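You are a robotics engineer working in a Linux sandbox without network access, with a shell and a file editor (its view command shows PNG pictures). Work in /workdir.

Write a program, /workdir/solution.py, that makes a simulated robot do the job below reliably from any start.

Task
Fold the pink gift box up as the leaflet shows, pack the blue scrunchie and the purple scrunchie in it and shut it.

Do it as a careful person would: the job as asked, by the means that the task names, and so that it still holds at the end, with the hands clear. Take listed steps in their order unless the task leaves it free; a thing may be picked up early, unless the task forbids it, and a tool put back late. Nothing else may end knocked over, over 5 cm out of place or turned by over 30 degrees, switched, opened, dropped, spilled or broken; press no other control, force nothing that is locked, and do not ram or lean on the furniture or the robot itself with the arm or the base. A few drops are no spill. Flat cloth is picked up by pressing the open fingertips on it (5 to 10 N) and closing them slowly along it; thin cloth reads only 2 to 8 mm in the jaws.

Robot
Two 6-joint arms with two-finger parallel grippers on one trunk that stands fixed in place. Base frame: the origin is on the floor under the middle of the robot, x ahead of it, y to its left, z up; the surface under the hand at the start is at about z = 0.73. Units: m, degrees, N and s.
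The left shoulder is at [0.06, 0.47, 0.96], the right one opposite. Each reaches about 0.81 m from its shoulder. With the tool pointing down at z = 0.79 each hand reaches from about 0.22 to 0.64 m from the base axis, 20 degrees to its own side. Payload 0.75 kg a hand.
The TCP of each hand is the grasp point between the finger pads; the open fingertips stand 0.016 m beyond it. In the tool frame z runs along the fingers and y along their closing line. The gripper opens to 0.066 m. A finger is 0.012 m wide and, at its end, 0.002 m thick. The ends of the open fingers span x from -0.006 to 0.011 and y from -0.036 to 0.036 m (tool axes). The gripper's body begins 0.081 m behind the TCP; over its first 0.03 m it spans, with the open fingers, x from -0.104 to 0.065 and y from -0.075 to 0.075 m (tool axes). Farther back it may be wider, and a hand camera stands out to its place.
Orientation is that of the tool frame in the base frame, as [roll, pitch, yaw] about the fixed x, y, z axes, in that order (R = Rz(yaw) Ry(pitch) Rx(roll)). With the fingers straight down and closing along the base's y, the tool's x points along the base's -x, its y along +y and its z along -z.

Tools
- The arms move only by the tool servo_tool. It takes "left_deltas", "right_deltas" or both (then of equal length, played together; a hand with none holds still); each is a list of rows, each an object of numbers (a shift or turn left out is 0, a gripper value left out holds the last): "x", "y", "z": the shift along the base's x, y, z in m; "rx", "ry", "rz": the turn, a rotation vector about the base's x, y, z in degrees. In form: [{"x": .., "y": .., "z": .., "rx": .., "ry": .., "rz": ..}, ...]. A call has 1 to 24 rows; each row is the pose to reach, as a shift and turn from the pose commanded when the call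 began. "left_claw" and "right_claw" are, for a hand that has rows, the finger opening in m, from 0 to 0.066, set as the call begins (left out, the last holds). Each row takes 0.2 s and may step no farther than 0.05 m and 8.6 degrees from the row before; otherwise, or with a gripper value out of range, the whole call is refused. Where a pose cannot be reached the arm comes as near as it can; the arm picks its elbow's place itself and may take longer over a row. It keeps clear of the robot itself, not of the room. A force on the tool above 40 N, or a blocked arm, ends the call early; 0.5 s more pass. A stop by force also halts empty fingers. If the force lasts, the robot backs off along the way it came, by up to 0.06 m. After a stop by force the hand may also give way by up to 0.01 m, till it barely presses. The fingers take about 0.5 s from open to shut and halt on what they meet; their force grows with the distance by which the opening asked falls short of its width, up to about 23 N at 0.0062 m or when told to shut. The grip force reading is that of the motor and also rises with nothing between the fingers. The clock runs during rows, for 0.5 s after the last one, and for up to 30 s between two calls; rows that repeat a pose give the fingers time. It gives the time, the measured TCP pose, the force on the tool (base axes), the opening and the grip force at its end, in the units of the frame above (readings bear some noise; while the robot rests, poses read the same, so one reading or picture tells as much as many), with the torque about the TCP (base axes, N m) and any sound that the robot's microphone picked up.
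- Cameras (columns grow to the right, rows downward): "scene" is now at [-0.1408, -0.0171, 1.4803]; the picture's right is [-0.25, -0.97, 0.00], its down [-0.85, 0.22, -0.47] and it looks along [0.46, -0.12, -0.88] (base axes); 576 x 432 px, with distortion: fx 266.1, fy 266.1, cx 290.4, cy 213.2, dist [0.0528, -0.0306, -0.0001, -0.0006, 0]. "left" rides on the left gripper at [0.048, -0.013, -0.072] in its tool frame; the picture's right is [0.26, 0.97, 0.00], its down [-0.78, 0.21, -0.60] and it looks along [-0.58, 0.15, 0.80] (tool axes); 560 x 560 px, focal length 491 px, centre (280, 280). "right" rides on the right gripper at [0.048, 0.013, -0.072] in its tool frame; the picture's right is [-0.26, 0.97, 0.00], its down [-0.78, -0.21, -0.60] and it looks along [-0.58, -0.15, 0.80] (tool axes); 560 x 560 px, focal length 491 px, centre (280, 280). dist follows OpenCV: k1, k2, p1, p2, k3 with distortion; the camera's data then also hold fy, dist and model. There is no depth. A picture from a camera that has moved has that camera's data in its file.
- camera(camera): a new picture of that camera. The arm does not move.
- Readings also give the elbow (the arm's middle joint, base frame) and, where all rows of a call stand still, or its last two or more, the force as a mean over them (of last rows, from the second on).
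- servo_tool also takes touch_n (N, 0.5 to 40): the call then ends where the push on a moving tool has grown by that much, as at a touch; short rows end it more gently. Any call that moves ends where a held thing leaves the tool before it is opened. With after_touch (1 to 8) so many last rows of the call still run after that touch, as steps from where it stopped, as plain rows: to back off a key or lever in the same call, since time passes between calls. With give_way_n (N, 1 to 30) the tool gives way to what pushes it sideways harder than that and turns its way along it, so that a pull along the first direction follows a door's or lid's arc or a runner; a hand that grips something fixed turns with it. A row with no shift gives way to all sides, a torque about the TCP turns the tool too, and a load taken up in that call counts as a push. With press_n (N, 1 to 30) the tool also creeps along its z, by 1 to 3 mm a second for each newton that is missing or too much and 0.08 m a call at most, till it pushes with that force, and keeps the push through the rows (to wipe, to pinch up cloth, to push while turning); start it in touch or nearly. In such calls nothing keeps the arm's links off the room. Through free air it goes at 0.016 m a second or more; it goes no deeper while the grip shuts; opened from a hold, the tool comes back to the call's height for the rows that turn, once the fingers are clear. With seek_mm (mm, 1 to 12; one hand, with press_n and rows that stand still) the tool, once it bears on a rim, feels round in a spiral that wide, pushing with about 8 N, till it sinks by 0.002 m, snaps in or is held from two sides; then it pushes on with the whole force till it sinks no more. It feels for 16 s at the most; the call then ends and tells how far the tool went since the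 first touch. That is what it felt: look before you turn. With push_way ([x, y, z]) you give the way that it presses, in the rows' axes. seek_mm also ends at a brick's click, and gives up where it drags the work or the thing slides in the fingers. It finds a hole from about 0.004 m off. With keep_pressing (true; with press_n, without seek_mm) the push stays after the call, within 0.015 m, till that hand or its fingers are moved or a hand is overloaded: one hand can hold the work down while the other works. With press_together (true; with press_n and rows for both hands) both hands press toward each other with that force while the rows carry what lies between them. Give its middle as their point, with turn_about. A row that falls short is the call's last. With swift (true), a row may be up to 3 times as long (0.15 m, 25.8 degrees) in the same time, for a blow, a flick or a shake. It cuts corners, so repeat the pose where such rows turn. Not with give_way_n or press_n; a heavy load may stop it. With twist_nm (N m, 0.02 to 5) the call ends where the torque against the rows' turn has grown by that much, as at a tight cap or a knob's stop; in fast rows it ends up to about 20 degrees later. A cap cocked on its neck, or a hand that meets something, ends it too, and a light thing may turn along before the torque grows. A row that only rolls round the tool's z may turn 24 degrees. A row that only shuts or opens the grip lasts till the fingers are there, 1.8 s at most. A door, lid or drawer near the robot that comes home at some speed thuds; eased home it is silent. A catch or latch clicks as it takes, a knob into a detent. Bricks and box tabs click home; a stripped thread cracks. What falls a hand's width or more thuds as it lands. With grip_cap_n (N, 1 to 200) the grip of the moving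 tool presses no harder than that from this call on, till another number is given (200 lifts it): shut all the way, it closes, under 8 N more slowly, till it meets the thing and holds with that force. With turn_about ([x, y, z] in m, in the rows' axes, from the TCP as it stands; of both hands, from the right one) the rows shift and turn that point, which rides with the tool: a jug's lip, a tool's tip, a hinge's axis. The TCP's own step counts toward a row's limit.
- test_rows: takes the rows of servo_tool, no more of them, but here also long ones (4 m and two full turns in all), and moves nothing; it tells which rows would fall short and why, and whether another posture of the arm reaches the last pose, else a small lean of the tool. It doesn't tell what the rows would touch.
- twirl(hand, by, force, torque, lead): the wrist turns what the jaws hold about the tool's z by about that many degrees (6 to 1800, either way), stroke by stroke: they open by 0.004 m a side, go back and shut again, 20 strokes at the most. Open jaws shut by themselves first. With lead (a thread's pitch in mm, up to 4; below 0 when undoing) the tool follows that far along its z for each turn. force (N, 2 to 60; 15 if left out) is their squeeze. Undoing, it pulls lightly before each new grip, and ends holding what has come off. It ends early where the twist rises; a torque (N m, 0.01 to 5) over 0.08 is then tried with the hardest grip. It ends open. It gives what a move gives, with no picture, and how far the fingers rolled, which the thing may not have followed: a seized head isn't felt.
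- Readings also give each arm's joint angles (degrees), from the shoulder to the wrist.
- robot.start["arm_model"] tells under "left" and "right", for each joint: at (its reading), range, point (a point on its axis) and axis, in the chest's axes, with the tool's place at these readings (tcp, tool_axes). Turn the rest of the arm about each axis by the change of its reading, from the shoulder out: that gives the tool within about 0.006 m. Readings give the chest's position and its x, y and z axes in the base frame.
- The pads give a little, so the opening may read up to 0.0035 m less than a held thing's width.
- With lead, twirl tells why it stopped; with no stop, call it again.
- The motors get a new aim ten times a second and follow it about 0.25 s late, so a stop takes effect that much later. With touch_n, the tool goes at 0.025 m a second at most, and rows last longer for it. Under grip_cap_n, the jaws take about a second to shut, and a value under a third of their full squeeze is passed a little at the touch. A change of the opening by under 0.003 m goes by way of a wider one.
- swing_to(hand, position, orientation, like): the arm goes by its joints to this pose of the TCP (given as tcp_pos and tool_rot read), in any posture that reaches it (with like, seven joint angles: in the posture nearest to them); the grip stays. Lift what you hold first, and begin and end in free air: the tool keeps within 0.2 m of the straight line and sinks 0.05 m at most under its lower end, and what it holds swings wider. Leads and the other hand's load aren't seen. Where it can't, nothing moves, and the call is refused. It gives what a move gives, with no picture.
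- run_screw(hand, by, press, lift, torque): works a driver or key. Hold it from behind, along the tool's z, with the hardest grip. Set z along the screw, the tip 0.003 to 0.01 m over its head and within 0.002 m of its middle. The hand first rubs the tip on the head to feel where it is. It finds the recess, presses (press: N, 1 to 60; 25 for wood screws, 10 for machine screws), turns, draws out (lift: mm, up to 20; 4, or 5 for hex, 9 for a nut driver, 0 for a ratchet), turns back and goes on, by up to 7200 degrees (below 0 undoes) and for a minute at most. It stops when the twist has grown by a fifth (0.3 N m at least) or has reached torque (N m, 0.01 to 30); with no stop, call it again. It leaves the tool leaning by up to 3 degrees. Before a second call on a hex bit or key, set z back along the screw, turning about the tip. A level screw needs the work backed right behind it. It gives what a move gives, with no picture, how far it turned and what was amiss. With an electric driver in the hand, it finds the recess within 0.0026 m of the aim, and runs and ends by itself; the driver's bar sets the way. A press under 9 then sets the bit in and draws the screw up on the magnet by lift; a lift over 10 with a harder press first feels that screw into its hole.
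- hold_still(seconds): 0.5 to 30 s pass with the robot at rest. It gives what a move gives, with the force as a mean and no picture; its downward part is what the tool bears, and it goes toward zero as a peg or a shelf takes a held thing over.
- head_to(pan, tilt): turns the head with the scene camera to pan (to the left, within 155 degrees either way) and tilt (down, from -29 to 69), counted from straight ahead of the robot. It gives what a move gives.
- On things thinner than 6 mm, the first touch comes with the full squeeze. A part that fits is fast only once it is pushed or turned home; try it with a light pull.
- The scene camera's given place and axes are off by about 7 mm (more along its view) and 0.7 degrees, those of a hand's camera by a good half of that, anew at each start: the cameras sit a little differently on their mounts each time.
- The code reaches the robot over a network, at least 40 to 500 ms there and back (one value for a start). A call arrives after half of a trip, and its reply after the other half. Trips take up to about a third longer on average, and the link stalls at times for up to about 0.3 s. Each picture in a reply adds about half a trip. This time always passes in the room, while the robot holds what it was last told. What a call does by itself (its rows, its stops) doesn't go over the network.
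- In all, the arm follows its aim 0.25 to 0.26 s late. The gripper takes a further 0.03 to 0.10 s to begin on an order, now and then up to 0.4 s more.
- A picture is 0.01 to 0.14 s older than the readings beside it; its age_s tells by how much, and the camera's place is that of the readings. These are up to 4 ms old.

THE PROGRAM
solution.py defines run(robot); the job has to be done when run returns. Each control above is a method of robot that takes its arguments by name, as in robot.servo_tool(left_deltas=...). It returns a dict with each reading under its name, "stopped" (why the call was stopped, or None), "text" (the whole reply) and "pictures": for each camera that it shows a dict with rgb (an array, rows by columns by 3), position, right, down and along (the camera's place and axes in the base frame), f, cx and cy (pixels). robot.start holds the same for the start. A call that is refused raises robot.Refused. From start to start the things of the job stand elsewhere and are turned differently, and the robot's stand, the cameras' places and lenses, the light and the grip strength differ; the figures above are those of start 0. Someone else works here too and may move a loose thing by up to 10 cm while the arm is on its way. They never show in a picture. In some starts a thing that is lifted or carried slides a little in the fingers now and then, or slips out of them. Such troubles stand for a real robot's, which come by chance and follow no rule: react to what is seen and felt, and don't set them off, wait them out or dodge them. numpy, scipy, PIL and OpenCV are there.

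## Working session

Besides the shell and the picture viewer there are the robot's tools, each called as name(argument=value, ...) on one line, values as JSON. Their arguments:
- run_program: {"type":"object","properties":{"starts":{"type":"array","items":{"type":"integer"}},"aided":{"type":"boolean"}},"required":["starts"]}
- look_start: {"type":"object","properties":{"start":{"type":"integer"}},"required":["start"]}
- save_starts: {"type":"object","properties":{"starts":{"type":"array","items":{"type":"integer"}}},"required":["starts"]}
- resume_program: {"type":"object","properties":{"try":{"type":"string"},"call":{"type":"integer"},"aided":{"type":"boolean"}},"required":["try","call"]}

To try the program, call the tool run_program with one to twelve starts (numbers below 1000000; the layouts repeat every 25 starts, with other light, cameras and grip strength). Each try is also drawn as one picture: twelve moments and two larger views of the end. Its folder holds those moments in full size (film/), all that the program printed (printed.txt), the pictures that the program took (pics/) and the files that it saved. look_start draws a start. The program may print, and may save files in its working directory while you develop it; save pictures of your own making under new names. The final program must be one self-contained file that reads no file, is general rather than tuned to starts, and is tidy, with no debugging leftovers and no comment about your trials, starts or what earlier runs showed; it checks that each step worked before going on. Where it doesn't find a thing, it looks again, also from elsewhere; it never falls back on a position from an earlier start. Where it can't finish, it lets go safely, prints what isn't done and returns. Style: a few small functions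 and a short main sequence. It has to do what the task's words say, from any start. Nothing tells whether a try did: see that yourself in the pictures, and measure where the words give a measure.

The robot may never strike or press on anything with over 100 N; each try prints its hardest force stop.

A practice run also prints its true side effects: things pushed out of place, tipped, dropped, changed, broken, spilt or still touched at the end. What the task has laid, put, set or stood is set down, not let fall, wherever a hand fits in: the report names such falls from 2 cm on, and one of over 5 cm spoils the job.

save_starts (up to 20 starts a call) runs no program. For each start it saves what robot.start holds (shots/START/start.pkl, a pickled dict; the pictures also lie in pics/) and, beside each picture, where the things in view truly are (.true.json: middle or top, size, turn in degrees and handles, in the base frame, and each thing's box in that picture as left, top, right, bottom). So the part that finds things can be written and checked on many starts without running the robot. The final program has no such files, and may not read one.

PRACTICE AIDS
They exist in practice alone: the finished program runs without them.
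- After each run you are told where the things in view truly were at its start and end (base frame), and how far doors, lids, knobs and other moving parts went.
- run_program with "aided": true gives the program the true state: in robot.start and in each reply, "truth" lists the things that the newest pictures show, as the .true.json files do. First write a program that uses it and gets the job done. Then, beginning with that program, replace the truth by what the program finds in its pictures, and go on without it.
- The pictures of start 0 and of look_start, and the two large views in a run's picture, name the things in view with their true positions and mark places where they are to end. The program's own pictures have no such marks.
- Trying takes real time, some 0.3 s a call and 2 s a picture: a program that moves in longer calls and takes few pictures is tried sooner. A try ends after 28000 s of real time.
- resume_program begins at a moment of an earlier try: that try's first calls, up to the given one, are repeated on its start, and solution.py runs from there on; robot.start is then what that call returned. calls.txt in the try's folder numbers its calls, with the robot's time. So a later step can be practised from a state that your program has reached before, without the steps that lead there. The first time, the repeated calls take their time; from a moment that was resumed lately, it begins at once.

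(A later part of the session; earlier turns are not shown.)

View /workdir/tmp/m0.png

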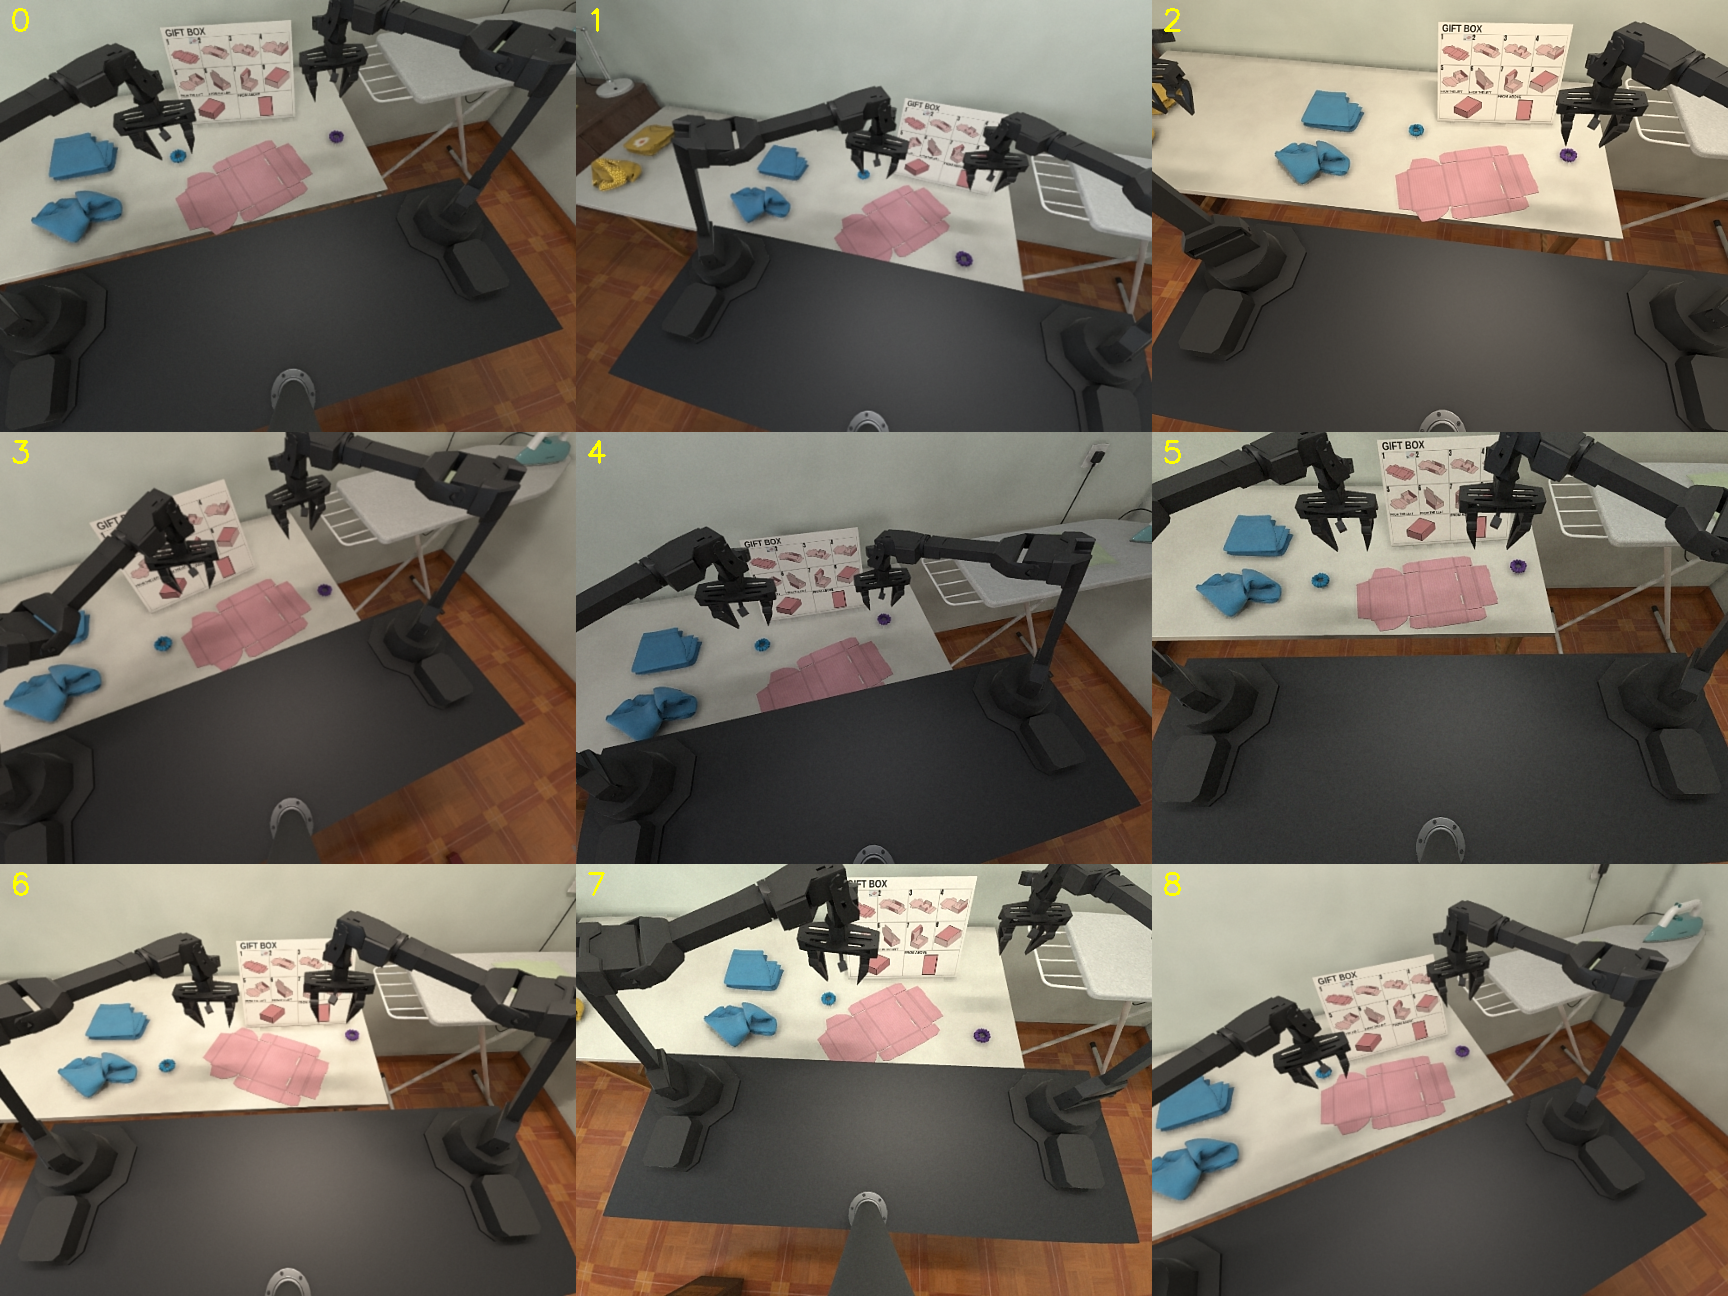

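View /workdir/tmp/m9.png

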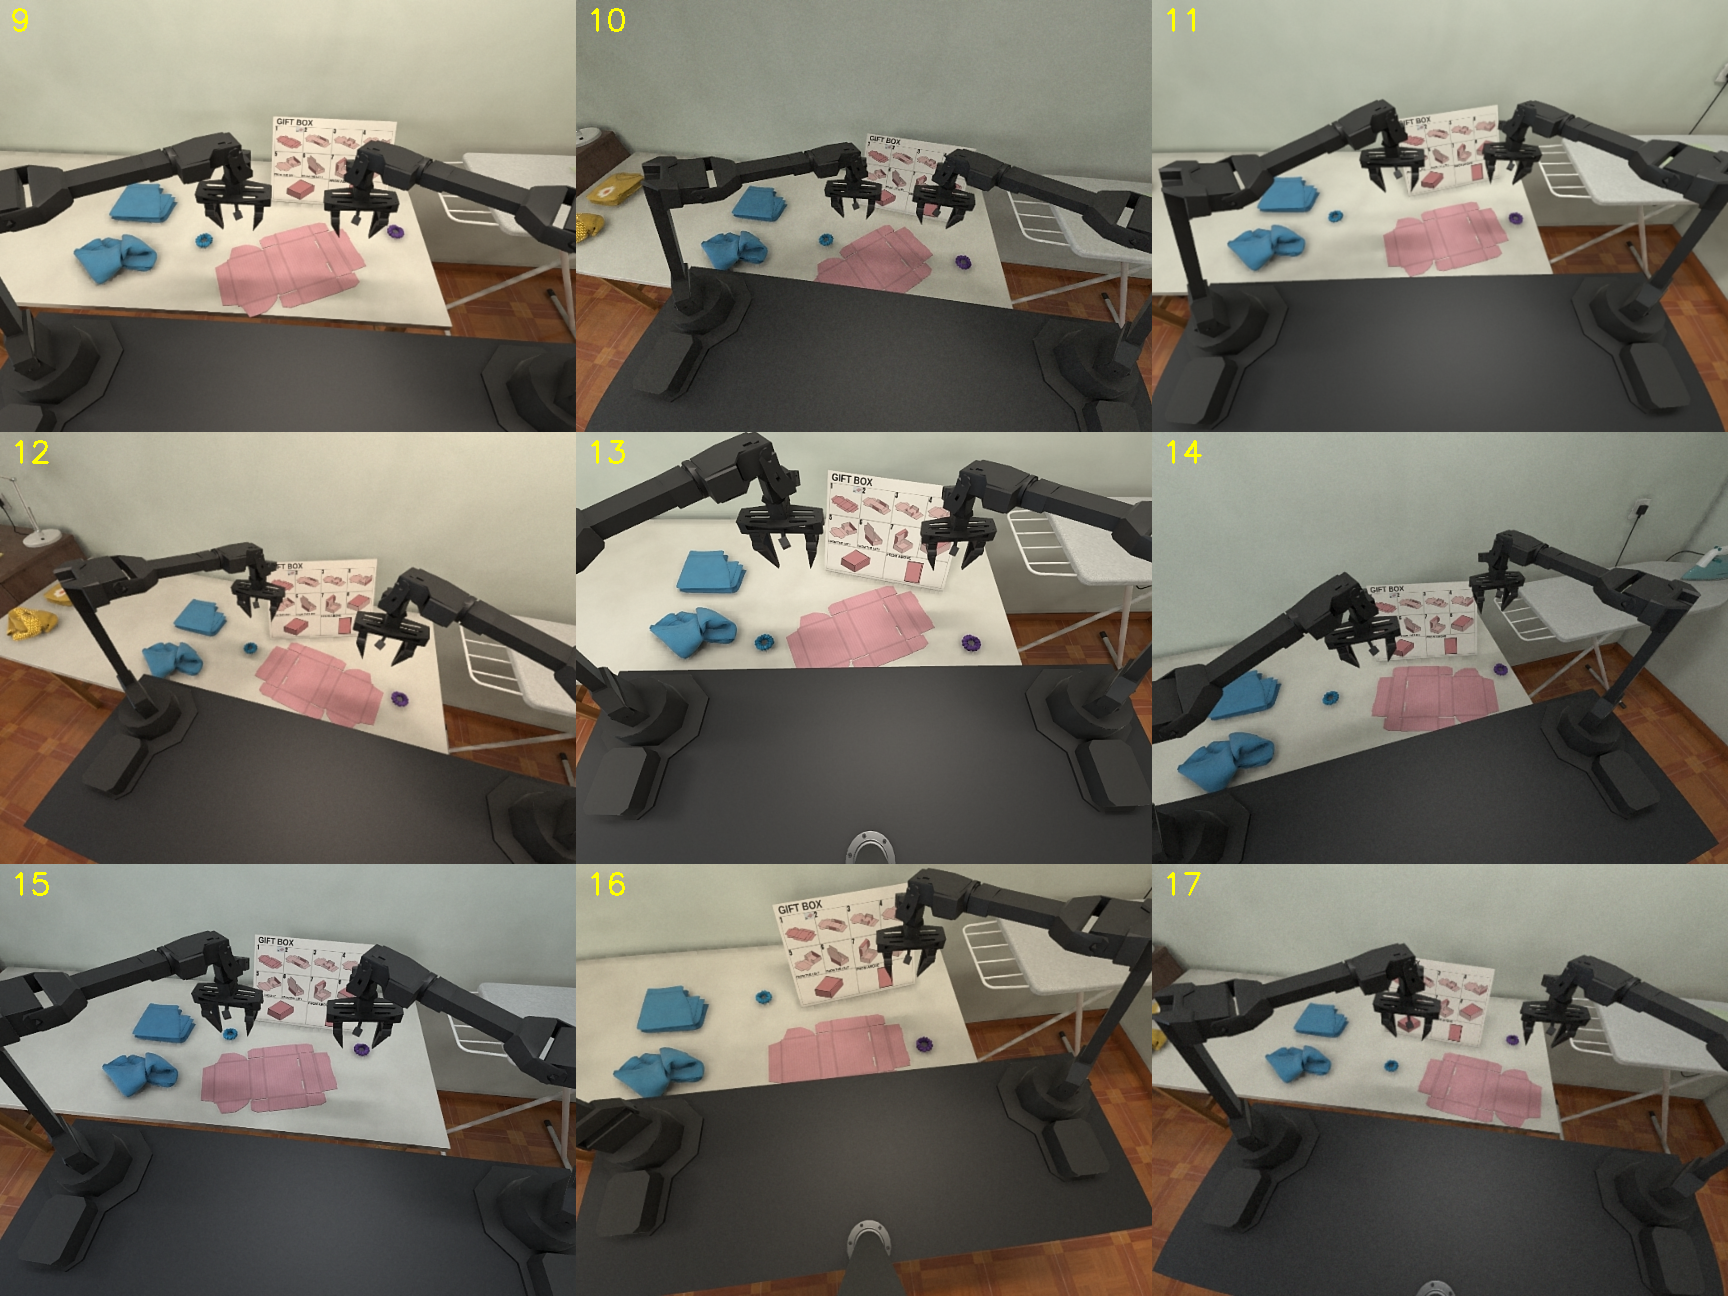

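View /workdir/tmp/m18.png

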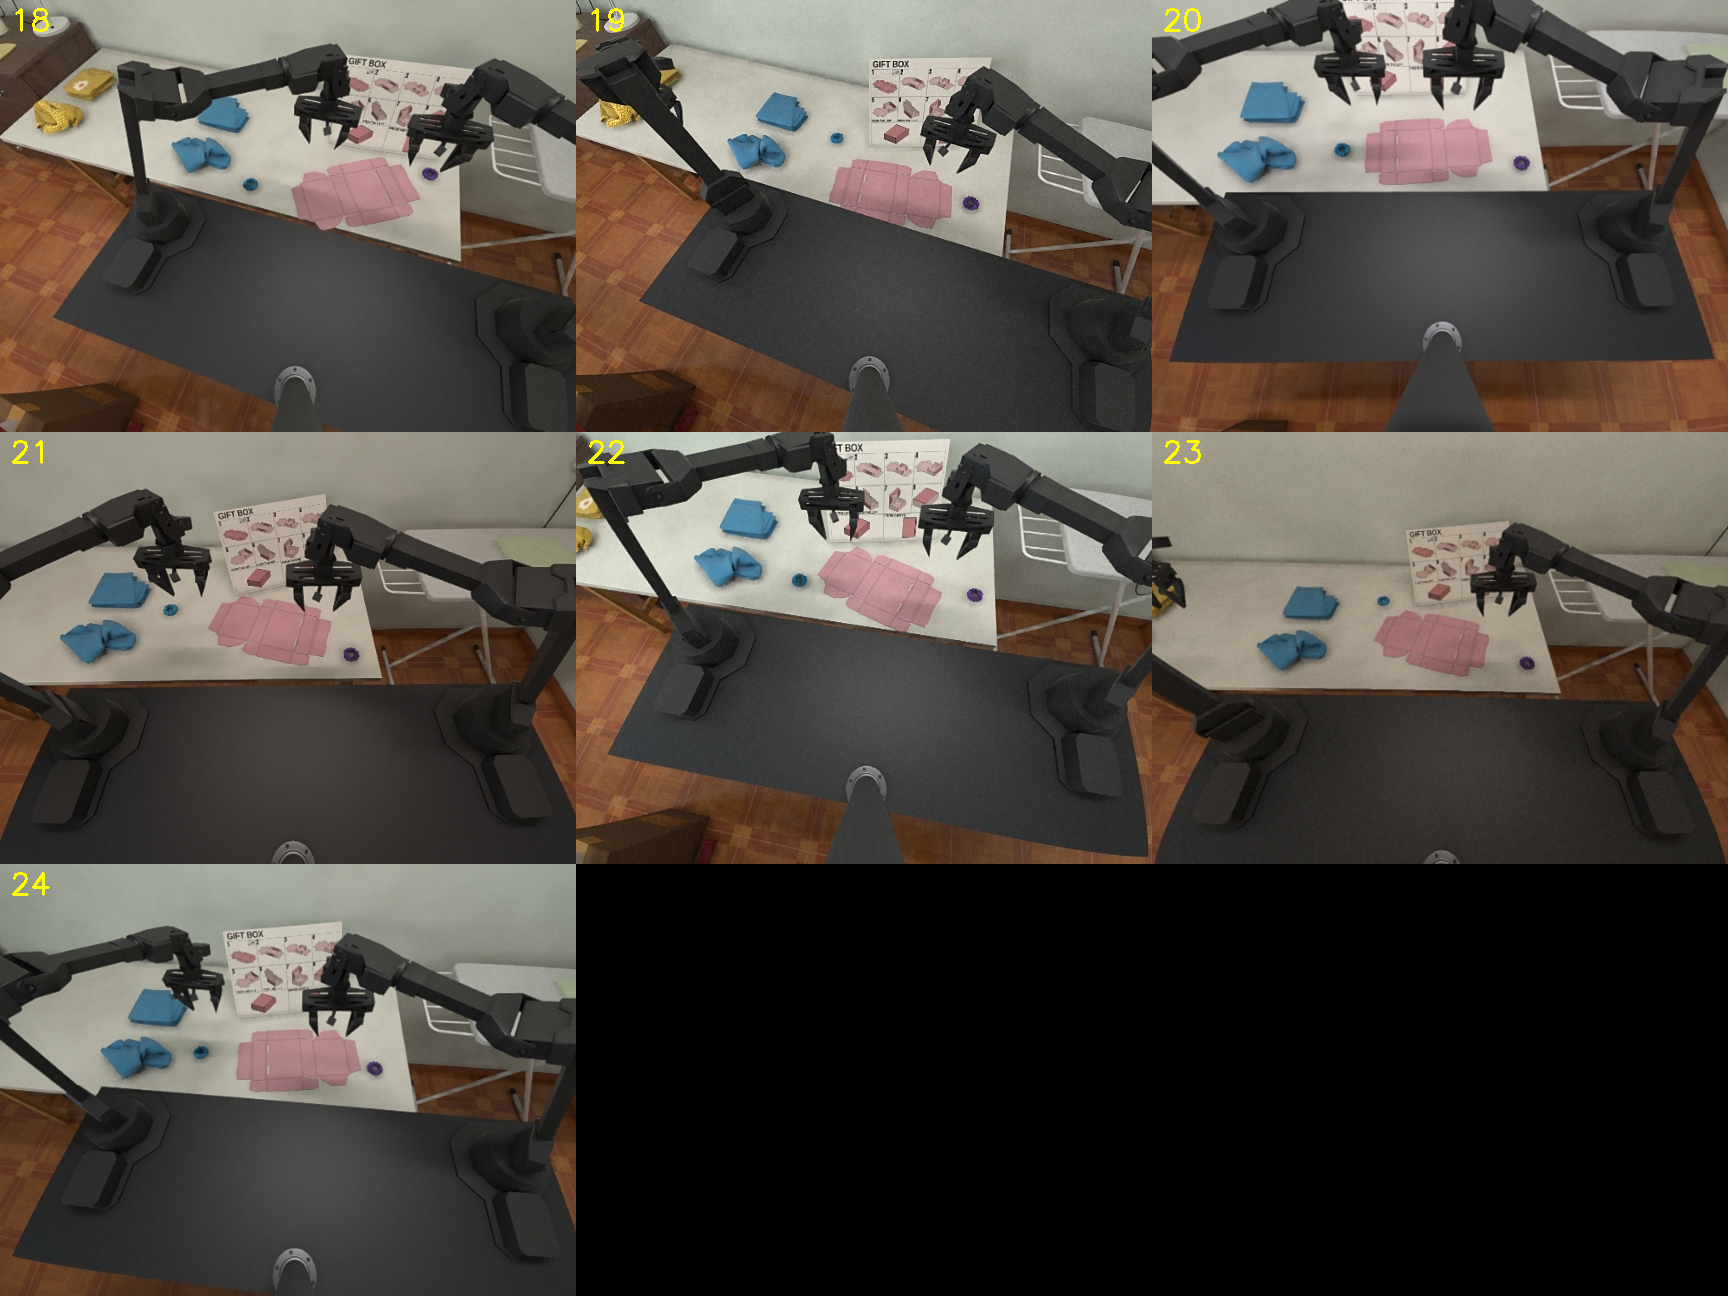

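```bash
cd /workdir; python3 -c "
import json,numpy as np
P={}
for i in range(25):
    T={}
    for c in ['scene','left','right']:
        for t in json.load(open(f'shots/{i}/pics/000_{c}.true.json'))['things']: T[t['name']]=t
    b=T['pink gift box']
    if 'pink gift box lid' not in T: continue
    d=np.array(T['pink gift box lid flap']['pivot'])-np.array(b['centre']) if 'pink gift box lid flap' in T else None
    if d is None: continue
    a=np.arctan2(d[1],d[0])-np.pi/2
    R=np.array([[np.cos(a),-np.sin(a),0],[np.sin(a),np.cos(a),0],[0,0,1]])
    c=np.array(b['centre'])
    for n,t in T.items():
        if 'pivot' in t:
            P.setdefault(n,[]).append(np.r_[R.T@(t['centre']-c),R.T@(t['pivot']-c),R.T@t['axis'],R.T@(t['handles'][0]-c) if 'handles' in t else [0,0,0],t['shut_open'],t['now']])
        if n=='leaflet': print(i,t)
        if 'shorts' in n: print(i,t)
np.set_printoptions(precision=4,suppress=True,linewidth=200)
for n,v in P.items(): print(n[14:].ljust(16),len(v),np.mean(v,0))
"
```

```text
4 {'name': 'leaflet', 'centre': [0.699, 0.03, 0.863], 'size': [0.42, 0.193, 0.265], 'yaw': -92.0, 'tilt': 0, 'foot_top_z': [0.73, 0.995], 'box': [339, 274, 560, 560]}
13 {'name': 'leaflet', 'centre': [0.652, -0.082, 0.863], 'size': [0.42, 0.193, 0.265], 'yaw': -104.0, 'tilt': 0, 'foot_top_z': [0.73, 0.995], 'box': [238, 232, 560, 560]}
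14 {'name': 'leaflet', 'centre': [0.628, -0.155, 0.863], 'size': [0.42, 0.193, 0.265], 'yaw': -101.0, 'tilt': 0, 'foot_top_z': [0.73, 0.995], 'box': [279, 105, 560, 560]}
19 {'name': 'blue shorts', 'centre': [0.351, 0.671, 0.748], 'corners': [[0.437, 0.662, 0.746], [0.368, 0.793, 0.744], [0.259, 0.673, 0.738], [0.362, 0.549, 0.739]], 'top_z': 0.789, 'own_corners': [[0.363, 0.788, 0.76], [0.352, 0.64, 0.731], [0.34, 0.714, 0.732], [0.403, 0.742, 0.766]], 'lies_open': 0.3, 'neck': [0.397, 0.764, 0.732]}
lid              20 [ 0.0001  0.1722  0.      0.      0.1131  0.      1.0009  0.0001  0.      0.      0.      0.     90.      0.      0.    ]
lid flap         20 [-0.0001  0.2511  0.      0.      0.2311  0.      1.0009  0.0001  0.     -0.0002  0.2642  0.     90.      0.      0.    ]
left lid wing    17 [-0.1002  0.1751  0.     -0.082   0.1723  0.     -0.0005  1.0011  0.     -0.115   0.1867  0.     90.      0.      0.    ]
back wall        20 [ 0.      0.0889  0.      0.      0.0641  0.      1.0009  0.0001  0.      0.      0.      0.     90.      0.      0.    ]
inner wall       19 [ 0.0001 -0.1441  0.      0.0001 -0.1199  0.     -1.0008 -0.0001  0.      0.0002 -0.1602  0.     90.      0.      0.    ]
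right lid wing   19 [ 0.1002  0.1753  0.      0.082   0.1723  0.      0.0002 -1.001   0.      0.1151  0.1868  0.     90.      0.      0.    ]
wall top         19 [-0.     -0.1167  0.      0.0001 -0.1129  0.     -1.0008 -0.0001  0.      0.      0.      0.     90.      0.      0.    ]
left back ear    15 [-0.111   0.0881  0.     -0.1116  0.0604  0.      1.0008  0.0002  0.     -0.1011  0.1092  0.     90.      0.      0.    ]
left front ear   15 [-0.1109 -0.0898  0.     -0.1116 -0.0608  0.     -1.0012 -0.0007  0.     -0.1009 -0.1126  0.     90.      0.      0.    ]
front wall       20 [ 0.0001 -0.0889  0.      0.0001 -0.0641  0.     -1.0009 -0.0001  0.      0.      0.      0.     90.      0.      0.    ]
right back ear   16 [ 0.1109  0.0882  0.      0.1119  0.0607  0.      1.0003 -0.0003  0.      0.1067  0.1091  0.     90.      0.      0.    ]
left side        17 [-0.1111  0.0001  0.     -0.0864  0.      0.     -0.0005  1.0011  0.      0.      0.      0.     90.      0.      0.    ]
right side       8 [ 0.1112  0.0002  0.      0.0865 -0.0001  0.     -0.0012 -0.9999  0.      0.      0.      0.     90.      0.      0.    ]
right front ear  11 [ 0.111  -0.0898  0.      0.1118 -0.0608  0.     -1.0012  0.0008  0.      0.1067 -0.1126  0.     90.      0.      0.    ]
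```

```bash
cd /workdir; cat > lib0.py <<'EOF'
import numpy as np, cv2
from scipy.spatial.transform import Rotation as Rot

def rot_of(r, side):
    return Rot.from_euler('xyz', r[side + '_tool_rot'], degrees=True)

class Arms:
    def __init__(s, robot):
        s.robot = robot; s.r = robot.start
        s.cmd = {h: (np.array(s.r[h + '_tcp_pos']), rot_of(s.r, h)) for h in ('left', 'right')}
    def go(s, step=0.04, turn=8.0, **kw):
        goals = {h: kw.pop(h) for h in ('left', 'right') if h in kw}
        n = 1
        for h, (p, R) in goals.items():
            p0, R0 = s.cmd[h]
            n = max(n, int(np.ceil(np.linalg.norm(p - p0) / step)), int(np.ceil(np.degrees((R * R0.inv()).magnitude()) / turn)))
        st = dict(s.cmd)
        for a in range(0, n, 24):
            args = {}
            for h, (p, R) in goals.items():
                p0, R0 = st[h]; pc, Rc = s.cmd[h]; rows = []
                for i in range(a + 1, min(n, a + 24) + 1):
                    pi = p0 + (p - p0) * i / n; Ri = Rot.from_rotvec((R * R0.inv()).as_rotvec() * i / n) * R0
                    rows.append(dict(zip(('x', 'y', 'z', 'rx', 'ry', 'rz'), map(float, np.r_[pi - pc, (Ri * Rc.inv()).as_rotvec(degrees=True)]))))
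                args[h + '_deltas'] = rows; s.cmd[h] = (pi, Ri)
            s.r = s.robot.servo_tool(**args, **kw)
        return s.r
DOWN = Rot.from_euler('xyz', [180, 0, 180], degrees=True)
def E(ax, a): return Rot.from_euler(ax, a, degrees=True)
EOF
cat lib0.py > solution.py; cat >> solution.py <<'EOF'
def run(robot):
    A = Arms(robot)
    print([m for m in dir(robot) if not m.startswith('_')])
    r = A.go(left=(np.array([0.33,0.35,1.0]), DOWN))
    print(r['text']); print(r.keys(), r['pictures'].keys())
    for y in (-0.03,-0.12,-0.2):
      for x,z in ((0.56,0.95),(0.52,0.87)):
        r = A.go(right=(np.array([x,y,z]), E('y',-35)*DOWN))
        print(r['text'])
        c = robot.camera(camera='right')
    print(c['text'], c.keys())
    for x,y in ((0.36,-0.12),(0.36,0.0),(0.33,0.12)):
        r = A.go(right=(np.array([x,y,0.92]), E('y',25)*DOWN))
        print(r['text'])
        c = robot.camera(camera='right')
EOF
```

```text
(no output)
```

run_program(starts=[0])

```text
start 0: the program ran to its end; ended at 16 s after 19 calls; force stops 0; side effects: none; picture: runs/003_start0/film.png
truly, at the start (base frame, m): pink gift box middle [0.405, -0.042, 0.731], turned 16.0 degrees; blue scrunchie middle [0.563, 0.213, 0.739], turned -127.0 degrees; pink gift box inside top [0.404, -0.041, 0.733], turned 16.0 degrees; purple scrunchie middle [0.506, -0.358, 0.739], turned -65.0 degrees; pink gift box lid middle [0.357, 0.123, 0.731], turned to -0.0 degrees (shut 90.0, open 0.0); pink gift box lid flap middle [0.336, 0.199, 0.731], turned to 0.0 degrees (shut 90.0, open 0.0); pink gift box left lid wing middle [0.26, 0.098, 0.731], turned to 0.0 degrees (shut 90.0, open 0.0); pink gift box back wall middle [0.38, 0.043, 0.731], turned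 to -0.0 degrees (shut 90.0, open 0.0); pink gift box inner wall middle [0.445, -0.181, 0.731], turned to -0.0 degrees (shut 90.0, open 0.0); pink gift box right lid wing middle [0.453, 0.154, 0.731], turned to 0.0 degrees (shut 90.0, open 0.0); pink gift box wall top middle [0.437, -0.154, 0.731], turned to -0.0 degrees (shut 90.0, open 0.0); pink gift box left back ear middle [0.274, 0.012, 0.731], turned to 0.0 degrees (shut 90.0, open 0.0); pink gift box left front ear middle [0.323, -0.159, 0.731], turned to -0.0 degrees (shut 90.0, open 0.0); pink gift box front wall middle [0.429, -0.128, 0.731], turned to -0.0 degrees (shut 90.0, open 0.0); pink gift box right back ear middle [0.487, 0.073, 0.731], turned to 0.0 degrees (shut 90.0, open 0.0); pink gift box left side middle [0.298, -0.073, 0.731], turned to -0.0 degrees (shut 90.0, open 0.0)
truly, at the end (base frame, m): pink gift box middle [0.405, -0.042, 0.731], turned 16.0 degrees; blue scrunchie middle [0.563, 0.213, 0.739], turned -127.0 degrees; pink gift box inside top [0.404, -0.041, 0.733], turned 16.0 degrees; pink gift box back wall middle [0.38, 0.043, 0.731], turned to -0.0 degrees (shut 90.0, open 0.0); pink gift box left side middle [0.298, -0.073, 0.731], turned to -0.0 degrees (shut 90.0, open 0.0); pink gift box left back ear middle [0.274, 0.012, 0.731], turned to 0.0 degrees (shut 90.0, open 0.0); pink gift box front wall middle [0.429, -0.128, 0.731], turned to -0.0 degrees (shut 90.0, open 0.0); pink gift box lid middle [0.357, 0.123, 0.731], turned to -0.0 degrees (shut 90.0, open 0.0); pink gift box left front ear middle [0.323, -0.159, 0.731], turned to -0.0 degrees (shut 90.0, open 0.0); pink gift box left lid wing middle [0.26, 0.098, 0.731], turned to 0.0 degrees (shut 90.0, open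 0.0); pink gift box right side middle [0.512, -0.012, 0.731], turned to -0.0 degrees (shut 90.0, open 0.0); pink gift box right back ear middle [0.487, 0.073, 0.731], turned to 0.0 degrees (shut 90.0, open 0.0); pink gift box wall top middle [0.437, -0.154, 0.731], turned to -0.0 degrees (shut 90.0, open 0.0); pink gift box inner wall middle [0.445, -0.181, 0.731], turned to -0.0 degrees (shut 90.0, open 0.0); pink gift box right lid wing middle [0.453, 0.154, 0.731], turned to 0.0 degrees (shut 90.0, open 0.0); pink gift box right front ear middle [0.536, -0.098, 0.731], turned to -0.0 degrees (shut 90.0, open 0.0)
truly, parts that move: pink gift box lid turns from 90 (shut) to 0 (open) degrees: -0 at the start, -0 to -0 on the way, -0 at the end; pink gift box lid flap turns from 90 (shut) to 0 (open) degrees: 0 at the start, 0 to 0 on the way, 0 at the end; pink gift box left lid wing turns from 90 (shut) to 0 (open) degrees: 0 at the start, 0 to 0 on the way, 0 at the end; pink gift box back wall turns from 90 (shut) to 0 (open) degrees: -0 at the start, -0 to -0 on the way, -0 at the end; pink gift box inner wall turns from 90 (shut) to 0 (open) degrees: -0 at the start, -0 to -0 on the way, -0 at the end; pink gift box right lid wing turns from 90 (shut) to 0 (open) degrees: 0 at the start, 0 to 0 on the way, 0 at the end; pink gift box wall top turns from 90 (shut) to 0 (open) degrees: -0 at the start, -0 to -0 on the way, -0 at the end; pink gift box left back ear turns from 90 (shut) to 0 (open) degrees: 0 at the start, 0 to 0 on the way, 0 at the end
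orce: [3.8, -2.0, -0.9]
left_moment: [0.03, -0.02, 0.0]
left_width: 0.066
left_grip_force: 0.0
left_joint angles: [23.9, -10.3, 0.0, 113.1, 0.4, 77.8, 23.8]
left_elbow: [0.0641, 0.4681, 1.266]
right_tcp_pos: [0.3612, -0.1235, 0.9202]
right_tool_rot: [-179.7, -23.9, 179.9]
right_contact_force: [-9.5, -9.7, -2.1]
right_moment: [0.05, -0.21, 0.0]
right_width: 0.066
right_grip_force: 0.1
right_joint angles: [42.3, 35.8, 0.0, 66.8, 15.7, 95.6, 41.3]
right_elbow: [0.226, -0.3191, 1.1679]
right joints allow a turn about the tool's z of: [130.0, -210.0]
chest position: [-0.0, -0.0, 0.96]
chest axes: [[1.0, 0.0, 0.0], [0.0, 1.0, 0.0], [0.0, 0.0, 1.0]]
head pan, tilt: [-14.4, 61.8]
t: 15.1
left_tcp_pos: [0.3295, 0.3489, 1.0002]
left_tool_rot: [-179.8, -0.6, -180.0]
left_contact_force: [5.5, -3.1, -0.2]
left_moment: [0.02, -0.02, -0.03]
left_width: 0.066
left_grip_force: 0.0
left_joint angles: [23.9, -10.4, 0.0, 113.1, 0.4, 77.8, 23.8]
left_elbow: [0.0641, 0.4681, 1.266]
right_tcp_pos: [0.359, -0.0252, 0.9139]
right_tool_rot: [-178.6, -25.2, 179.1]
right_contact_force: [-0.9, -2.1, 0.7]
right_moment: [-0.26, 0.13, 0.09]
right_width: 0.066
right_grip_force: 0.0
right_joint angles: [49.4, 63.9, 0.0, 15.4, 20.5, 117.0, 56.7]
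right_elbow: [0.2522, -0.2461, 1.0391]
right hand out of reach, approached as far as the arm can: row 3 (row 3: the arm is stretched; short by 0.022 m and 0.0 degrees)
right joints allow a turn about the tool's z of: [110.0, -230.0]
chest position: [-0.0, -0.0, 0.96]
chest axes: [[1.0, 0.0, 0.0], [0.0, 1.0, 0.0], [0.0, 0.0, 1.0]]
head pan, tilt: [-14.4, 61.8]
t: 16.1
left_tcp_pos: [0.3295, 0.3489, 1.0002]
left_tool_rot: [-179.8, -0.6, -180.0]
left_contact_force: [4.8, -2.1, 0.0]
left_moment: [0.03, 0.0, 0.01]
left_width: 0.066
left_grip_force: 0.1
left_joint angles: [23.9, -10.4, 0.0, 113.1, 0.4, 77.8, 23.8]
left_elbow: [0.0641, 0.4681, 1.266]
right_tcp_pos: [0.3605, -0.0213, 0.9117]
right_tool_rot: [-179.5, -24.6, 179.3]
right_contact_force: [3.9, 2.4, -1.3]
right_moment: [0.19, -0.21, -0.08]
right_width: 0.066
right_grip_force: 0.0
right_joint angles: [49.5, 64.6, 0.0, 14.2, 20.6, 116.4, 56.9]
right_elbow: [0.2531, -0.245, 1.035]
right hand out of reach, approached as far as the arm can: row 1 (row 1: the arm is stretched; short by 0.031 m and 0.0 degrees)
right joints allow a turn about the tool's z of: [110.0, -230.0]
chest position: [-0.0, -0.0, 0.96]
chest axes: [[1.0, 0.0, 0.0], [0.0, 1.0, 0.0], [0.0, 0.0, 1.0]]
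head pan, tilt: [-14.4, 61.8]
```

```bash
cd /workdir; ls runs/003_start0 runs/003_start0/*/; cat runs/003_start0/calls.txt | cut -c1-200; grep -E "^t:|right_tcp|right_tool|reach|dict_keys|^\[" runs/003_start0/printed.txt
```

```text
runs/003_start0:
calls.txt
film
film.png
pics
printed.txt
solution.py

runs/003_start0/film/:
00_0s.png
01_0s.png
02_6s.png
03_6s.png
04_6s.png
05_11s.png
06_11s.png
07_16s.png
08_16s.png
09_16s.png
10_16s.png
11_16s.png

runs/003_start0/pics/:
000_left.json
000_left.png
000_right.json
000_right.png
000_scene.json
000_scene.png
003_right.json
003_right.png
006_right.json
006_right.png
008_right.json
008_right.png
010_right.json
010_right.png
012_right.json
012_right.png
015_right.json
015_right.png
017_right.json
017_right.png
019_right.json
019_right.png
021_right.json
021_right.png
1 2.0 s servo_tool
2 4.2 s servo_tool
3 4.3 s camera
4 5.5 s servo_tool
5 5.6 s camera
6 7.0 s servo_tool
7 7.2 s camera
8 8.5 s servo_tool
9 8.6 s camera
10 9.8 s servo_tool
11 9.9 s camera
12 11.2 s servo_tool
13 11.3 s camera
14 13.6 s servo_tool
15 13.7 s camera
16 15.1 s servo_tool
17 15.3 s camera
18 16.1 s servo_tool
19 16.2 s camera
['Refused', 'start']
t: 2.0
right_tcp_pos: [0.4064, -0.2605, 1.0199]
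right_tool_rot: [-179.6, -0.5, -179.9]
dict_keys(['stopped', 'text', 't', 'left_tcp_pos', 'left_tool_rot', 'left_contact_force', 'left_moment', 'left_width', 'left_grip_force', 'left_joint angles', 'left_elbow', 'right_tcp_pos', 'right_tool_rot', 'right_contact_force', 'right_moment', 'right_width', 'right_grip_force', 'right_joint angles', 'right_elbow', "left joints allow a turn about the tool's z of", 'chest position', 'chest axes', 'head pan, tilt', 'pictures']) dict_keys([])
t: 4.2
right_tcp_pos: [0.5569, -0.0313, 0.9407]
right_tool_rot: [-179.0, 34.2, -179.2]
t: 5.5
right_tcp_pos: [0.5163, -0.0351, 0.8472]
right_tool_rot: [-177.9, 33.8, -178.8]
t: 7.0
right_tcp_pos: [0.5596, -0.1151, 0.9283]
right_tool_rot: [-178.8, 34.3, -179.0]
t: 8.5
right_tcp_pos: [0.5175, -0.1224, 0.856]
right_tool_rot: [-178.7, 34.2, -179.3]
t: 9.8
right_tcp_pos: [0.5569, -0.1997, 0.9295]
right_tool_rot: [-178.7, 33.7, -178.9]
t: 11.2
right_tcp_pos: [0.52, -0.2019, 0.8693]
right_tool_rot: [-180.0, 35.1, 179.9]
taken dict_keys(['stopped', 'text', 'taken', 'pictures'])
t: 13.6
right_tcp_pos: [0.3612, -0.1235, 0.9202]
right_tool_rot: [-179.7, -23.9, 179.9]
t: 15.1
right_tcp_pos: [0.359, -0.0252, 0.9139]
right_tool_rot: [-178.6, -25.2, 179.1]
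right hand out of reach, approached as far as the arm can: row 3 (row 3: the arm is stretched; short by 0.022 m and 0.0 degrees)
t: 16.1
right_tcp_pos: [0.3605, -0.0213, 0.9117]
right_tool_rot: [-179.5, -24.6, 179.3]
right hand out of reach, approached as far as the arm can: row 1 (row 1: the arm is stretched; short by 0.031 m and 0.0 degrees)
```

```bash
cd /workdir; cat > mont.py <<'EOF'
import sys, numpy as np
from PIL import Image, ImageDraw
def mont(files, out, cols=3, rot=False, scale=1.0):
    ims=[Image.open(f).convert('RGB') for f in files]
    if rot: ims=[i.rotate(180) if 'scene' not in f and 'film' not in f else i for i,f in zip(ims,files)]
    ims=[i.resize((int(i.width*scale),int(i.height*scale)),Image.LANCZOS) for i in ims]
    w=max(i.width for i in ims); h=max(i.height for i in ims)
    rows=(len(ims)+cols-1)//cols
    M=Image.new('RGB',(w*min(cols,len(ims)),h*rows))
    for k,(i,f) in enumerate(zip(ims,files)):
        ImageDraw.Draw(i).text((4,4),f.split('/')[-1],fill=(255,255,0))
        M.paste(i,(k%cols*w,k//cols*h))
    M.save(out)
if __name__=='__main__':
    a=sys.argv[1:]
    rot='-r' in a; a=[x for x in a if x!='-r']
    mont(a[3:],a[0],int(a[1]),rot,float(a[2]))
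EOF
P=runs/003_start0/pics; python3 mont.py tmp/a.png 3 1 -r $P/003_right.png $P/008_right.png $P/012_right.png $P/006_right.png $P/010_right.png $P/015_right.png $P/017_right.png $P/019_right.png $P/021_right.png
```

```text
(no output)
```

View /workdir/tmp/a.png

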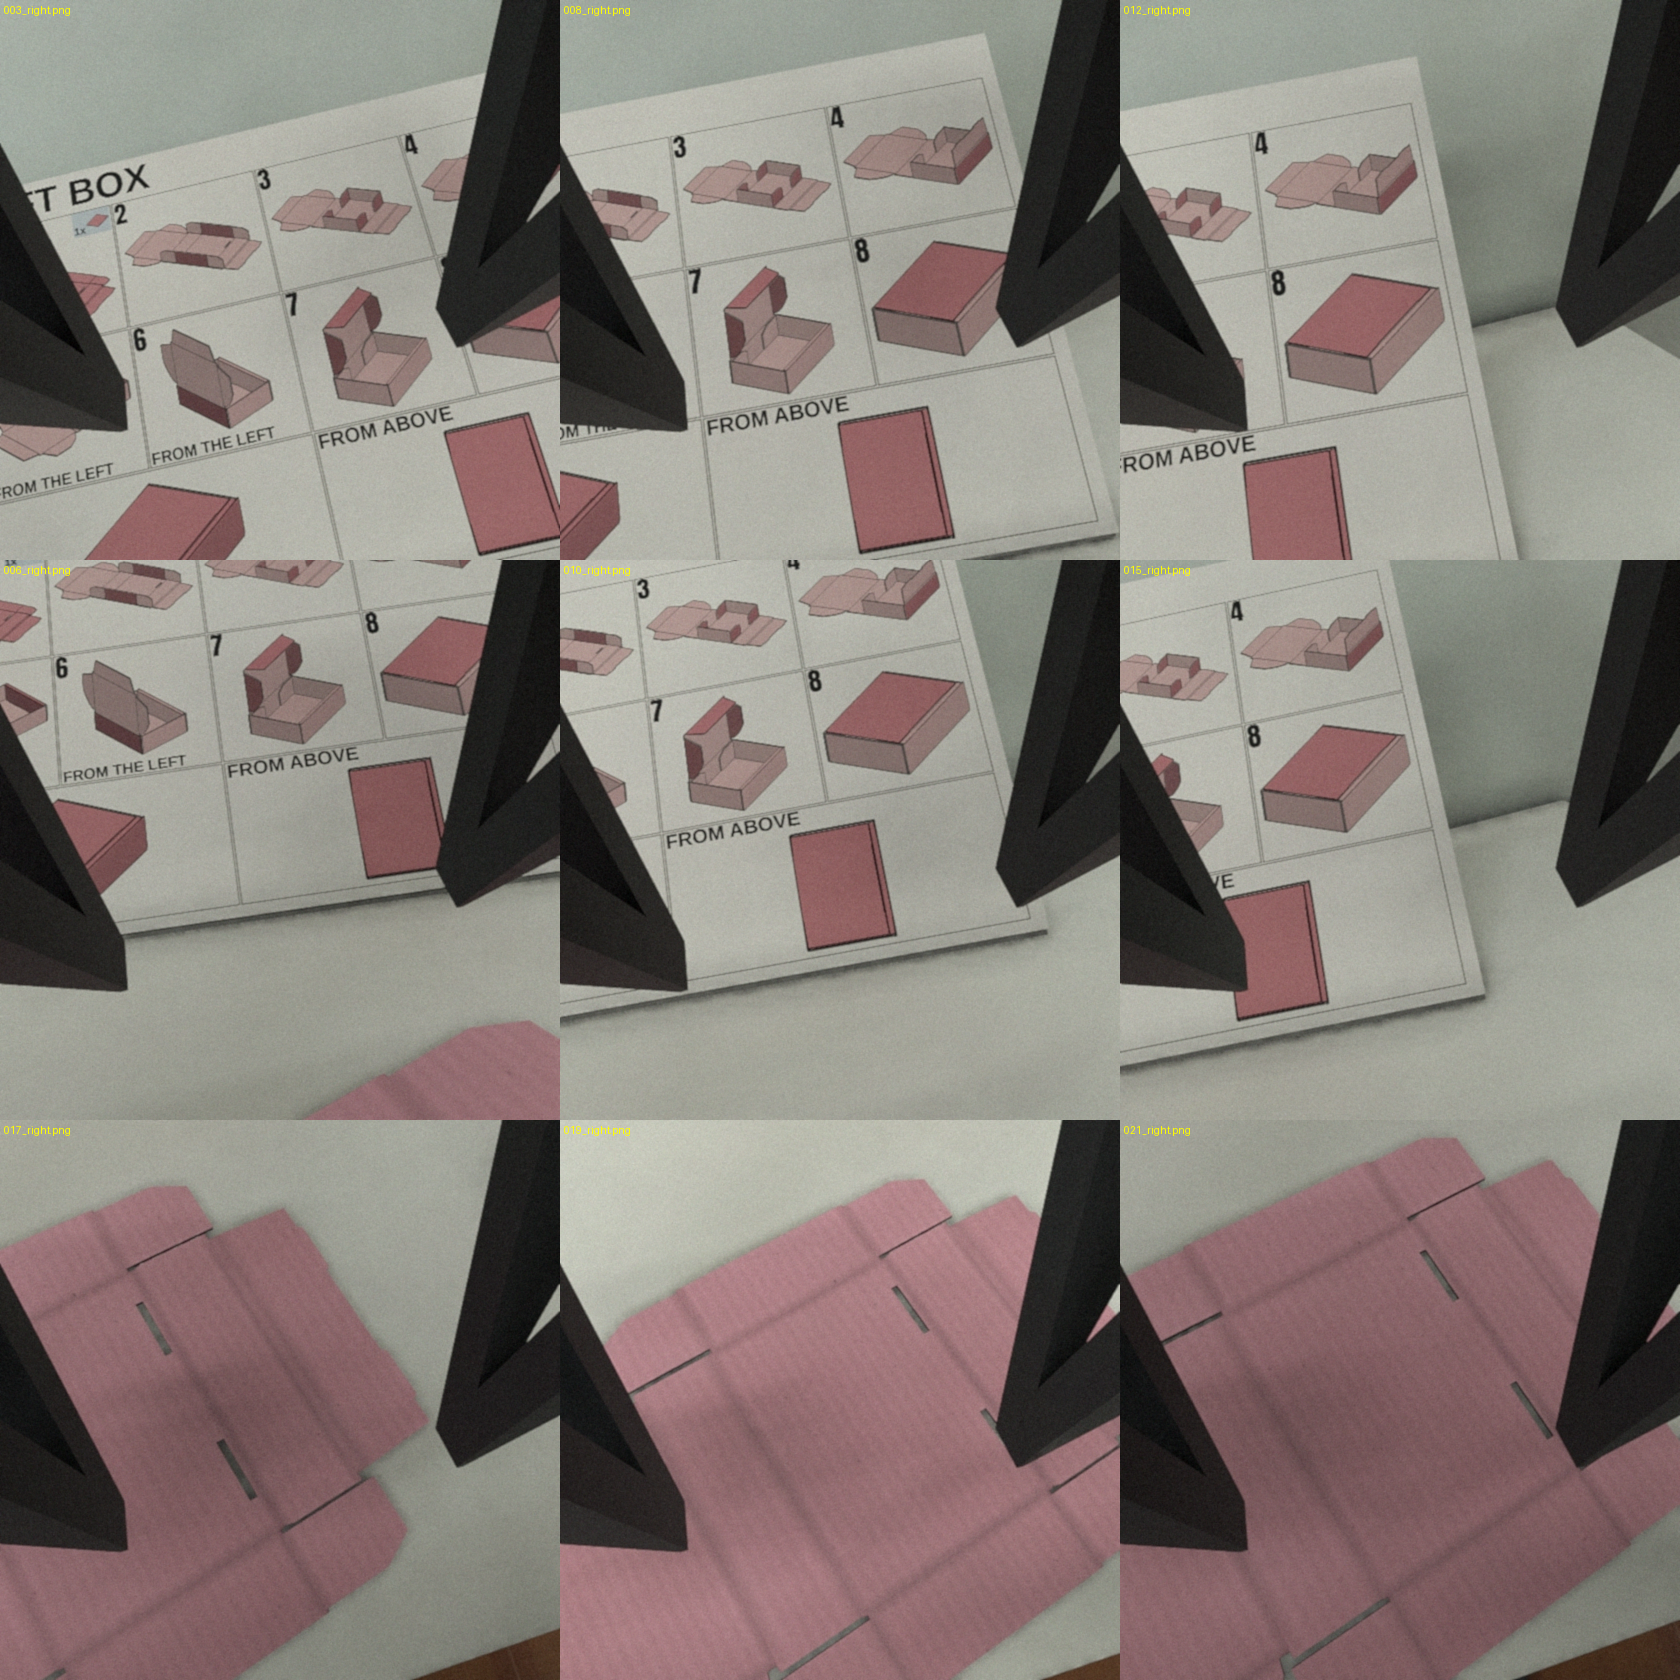

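```bash
cd /workdir; python3 -c "
from PIL import Image
P='runs/003_start0/pics/'
a=Image.open(P+'003_right.png').rotate(180).crop((60,160,460,480)).resize((1000,800),Image.LANCZOS)
b=Image.open(P+'008_right.png').rotate(180).crop((100,90,460,410)).resize((900,800),Image.LANCZOS)
M=Image.new('RGB',(1900,800));M.paste(a,(0,0));M.paste(b,(1000,0));M.save('tmp/a.png')"
```

```text
(no output)
```

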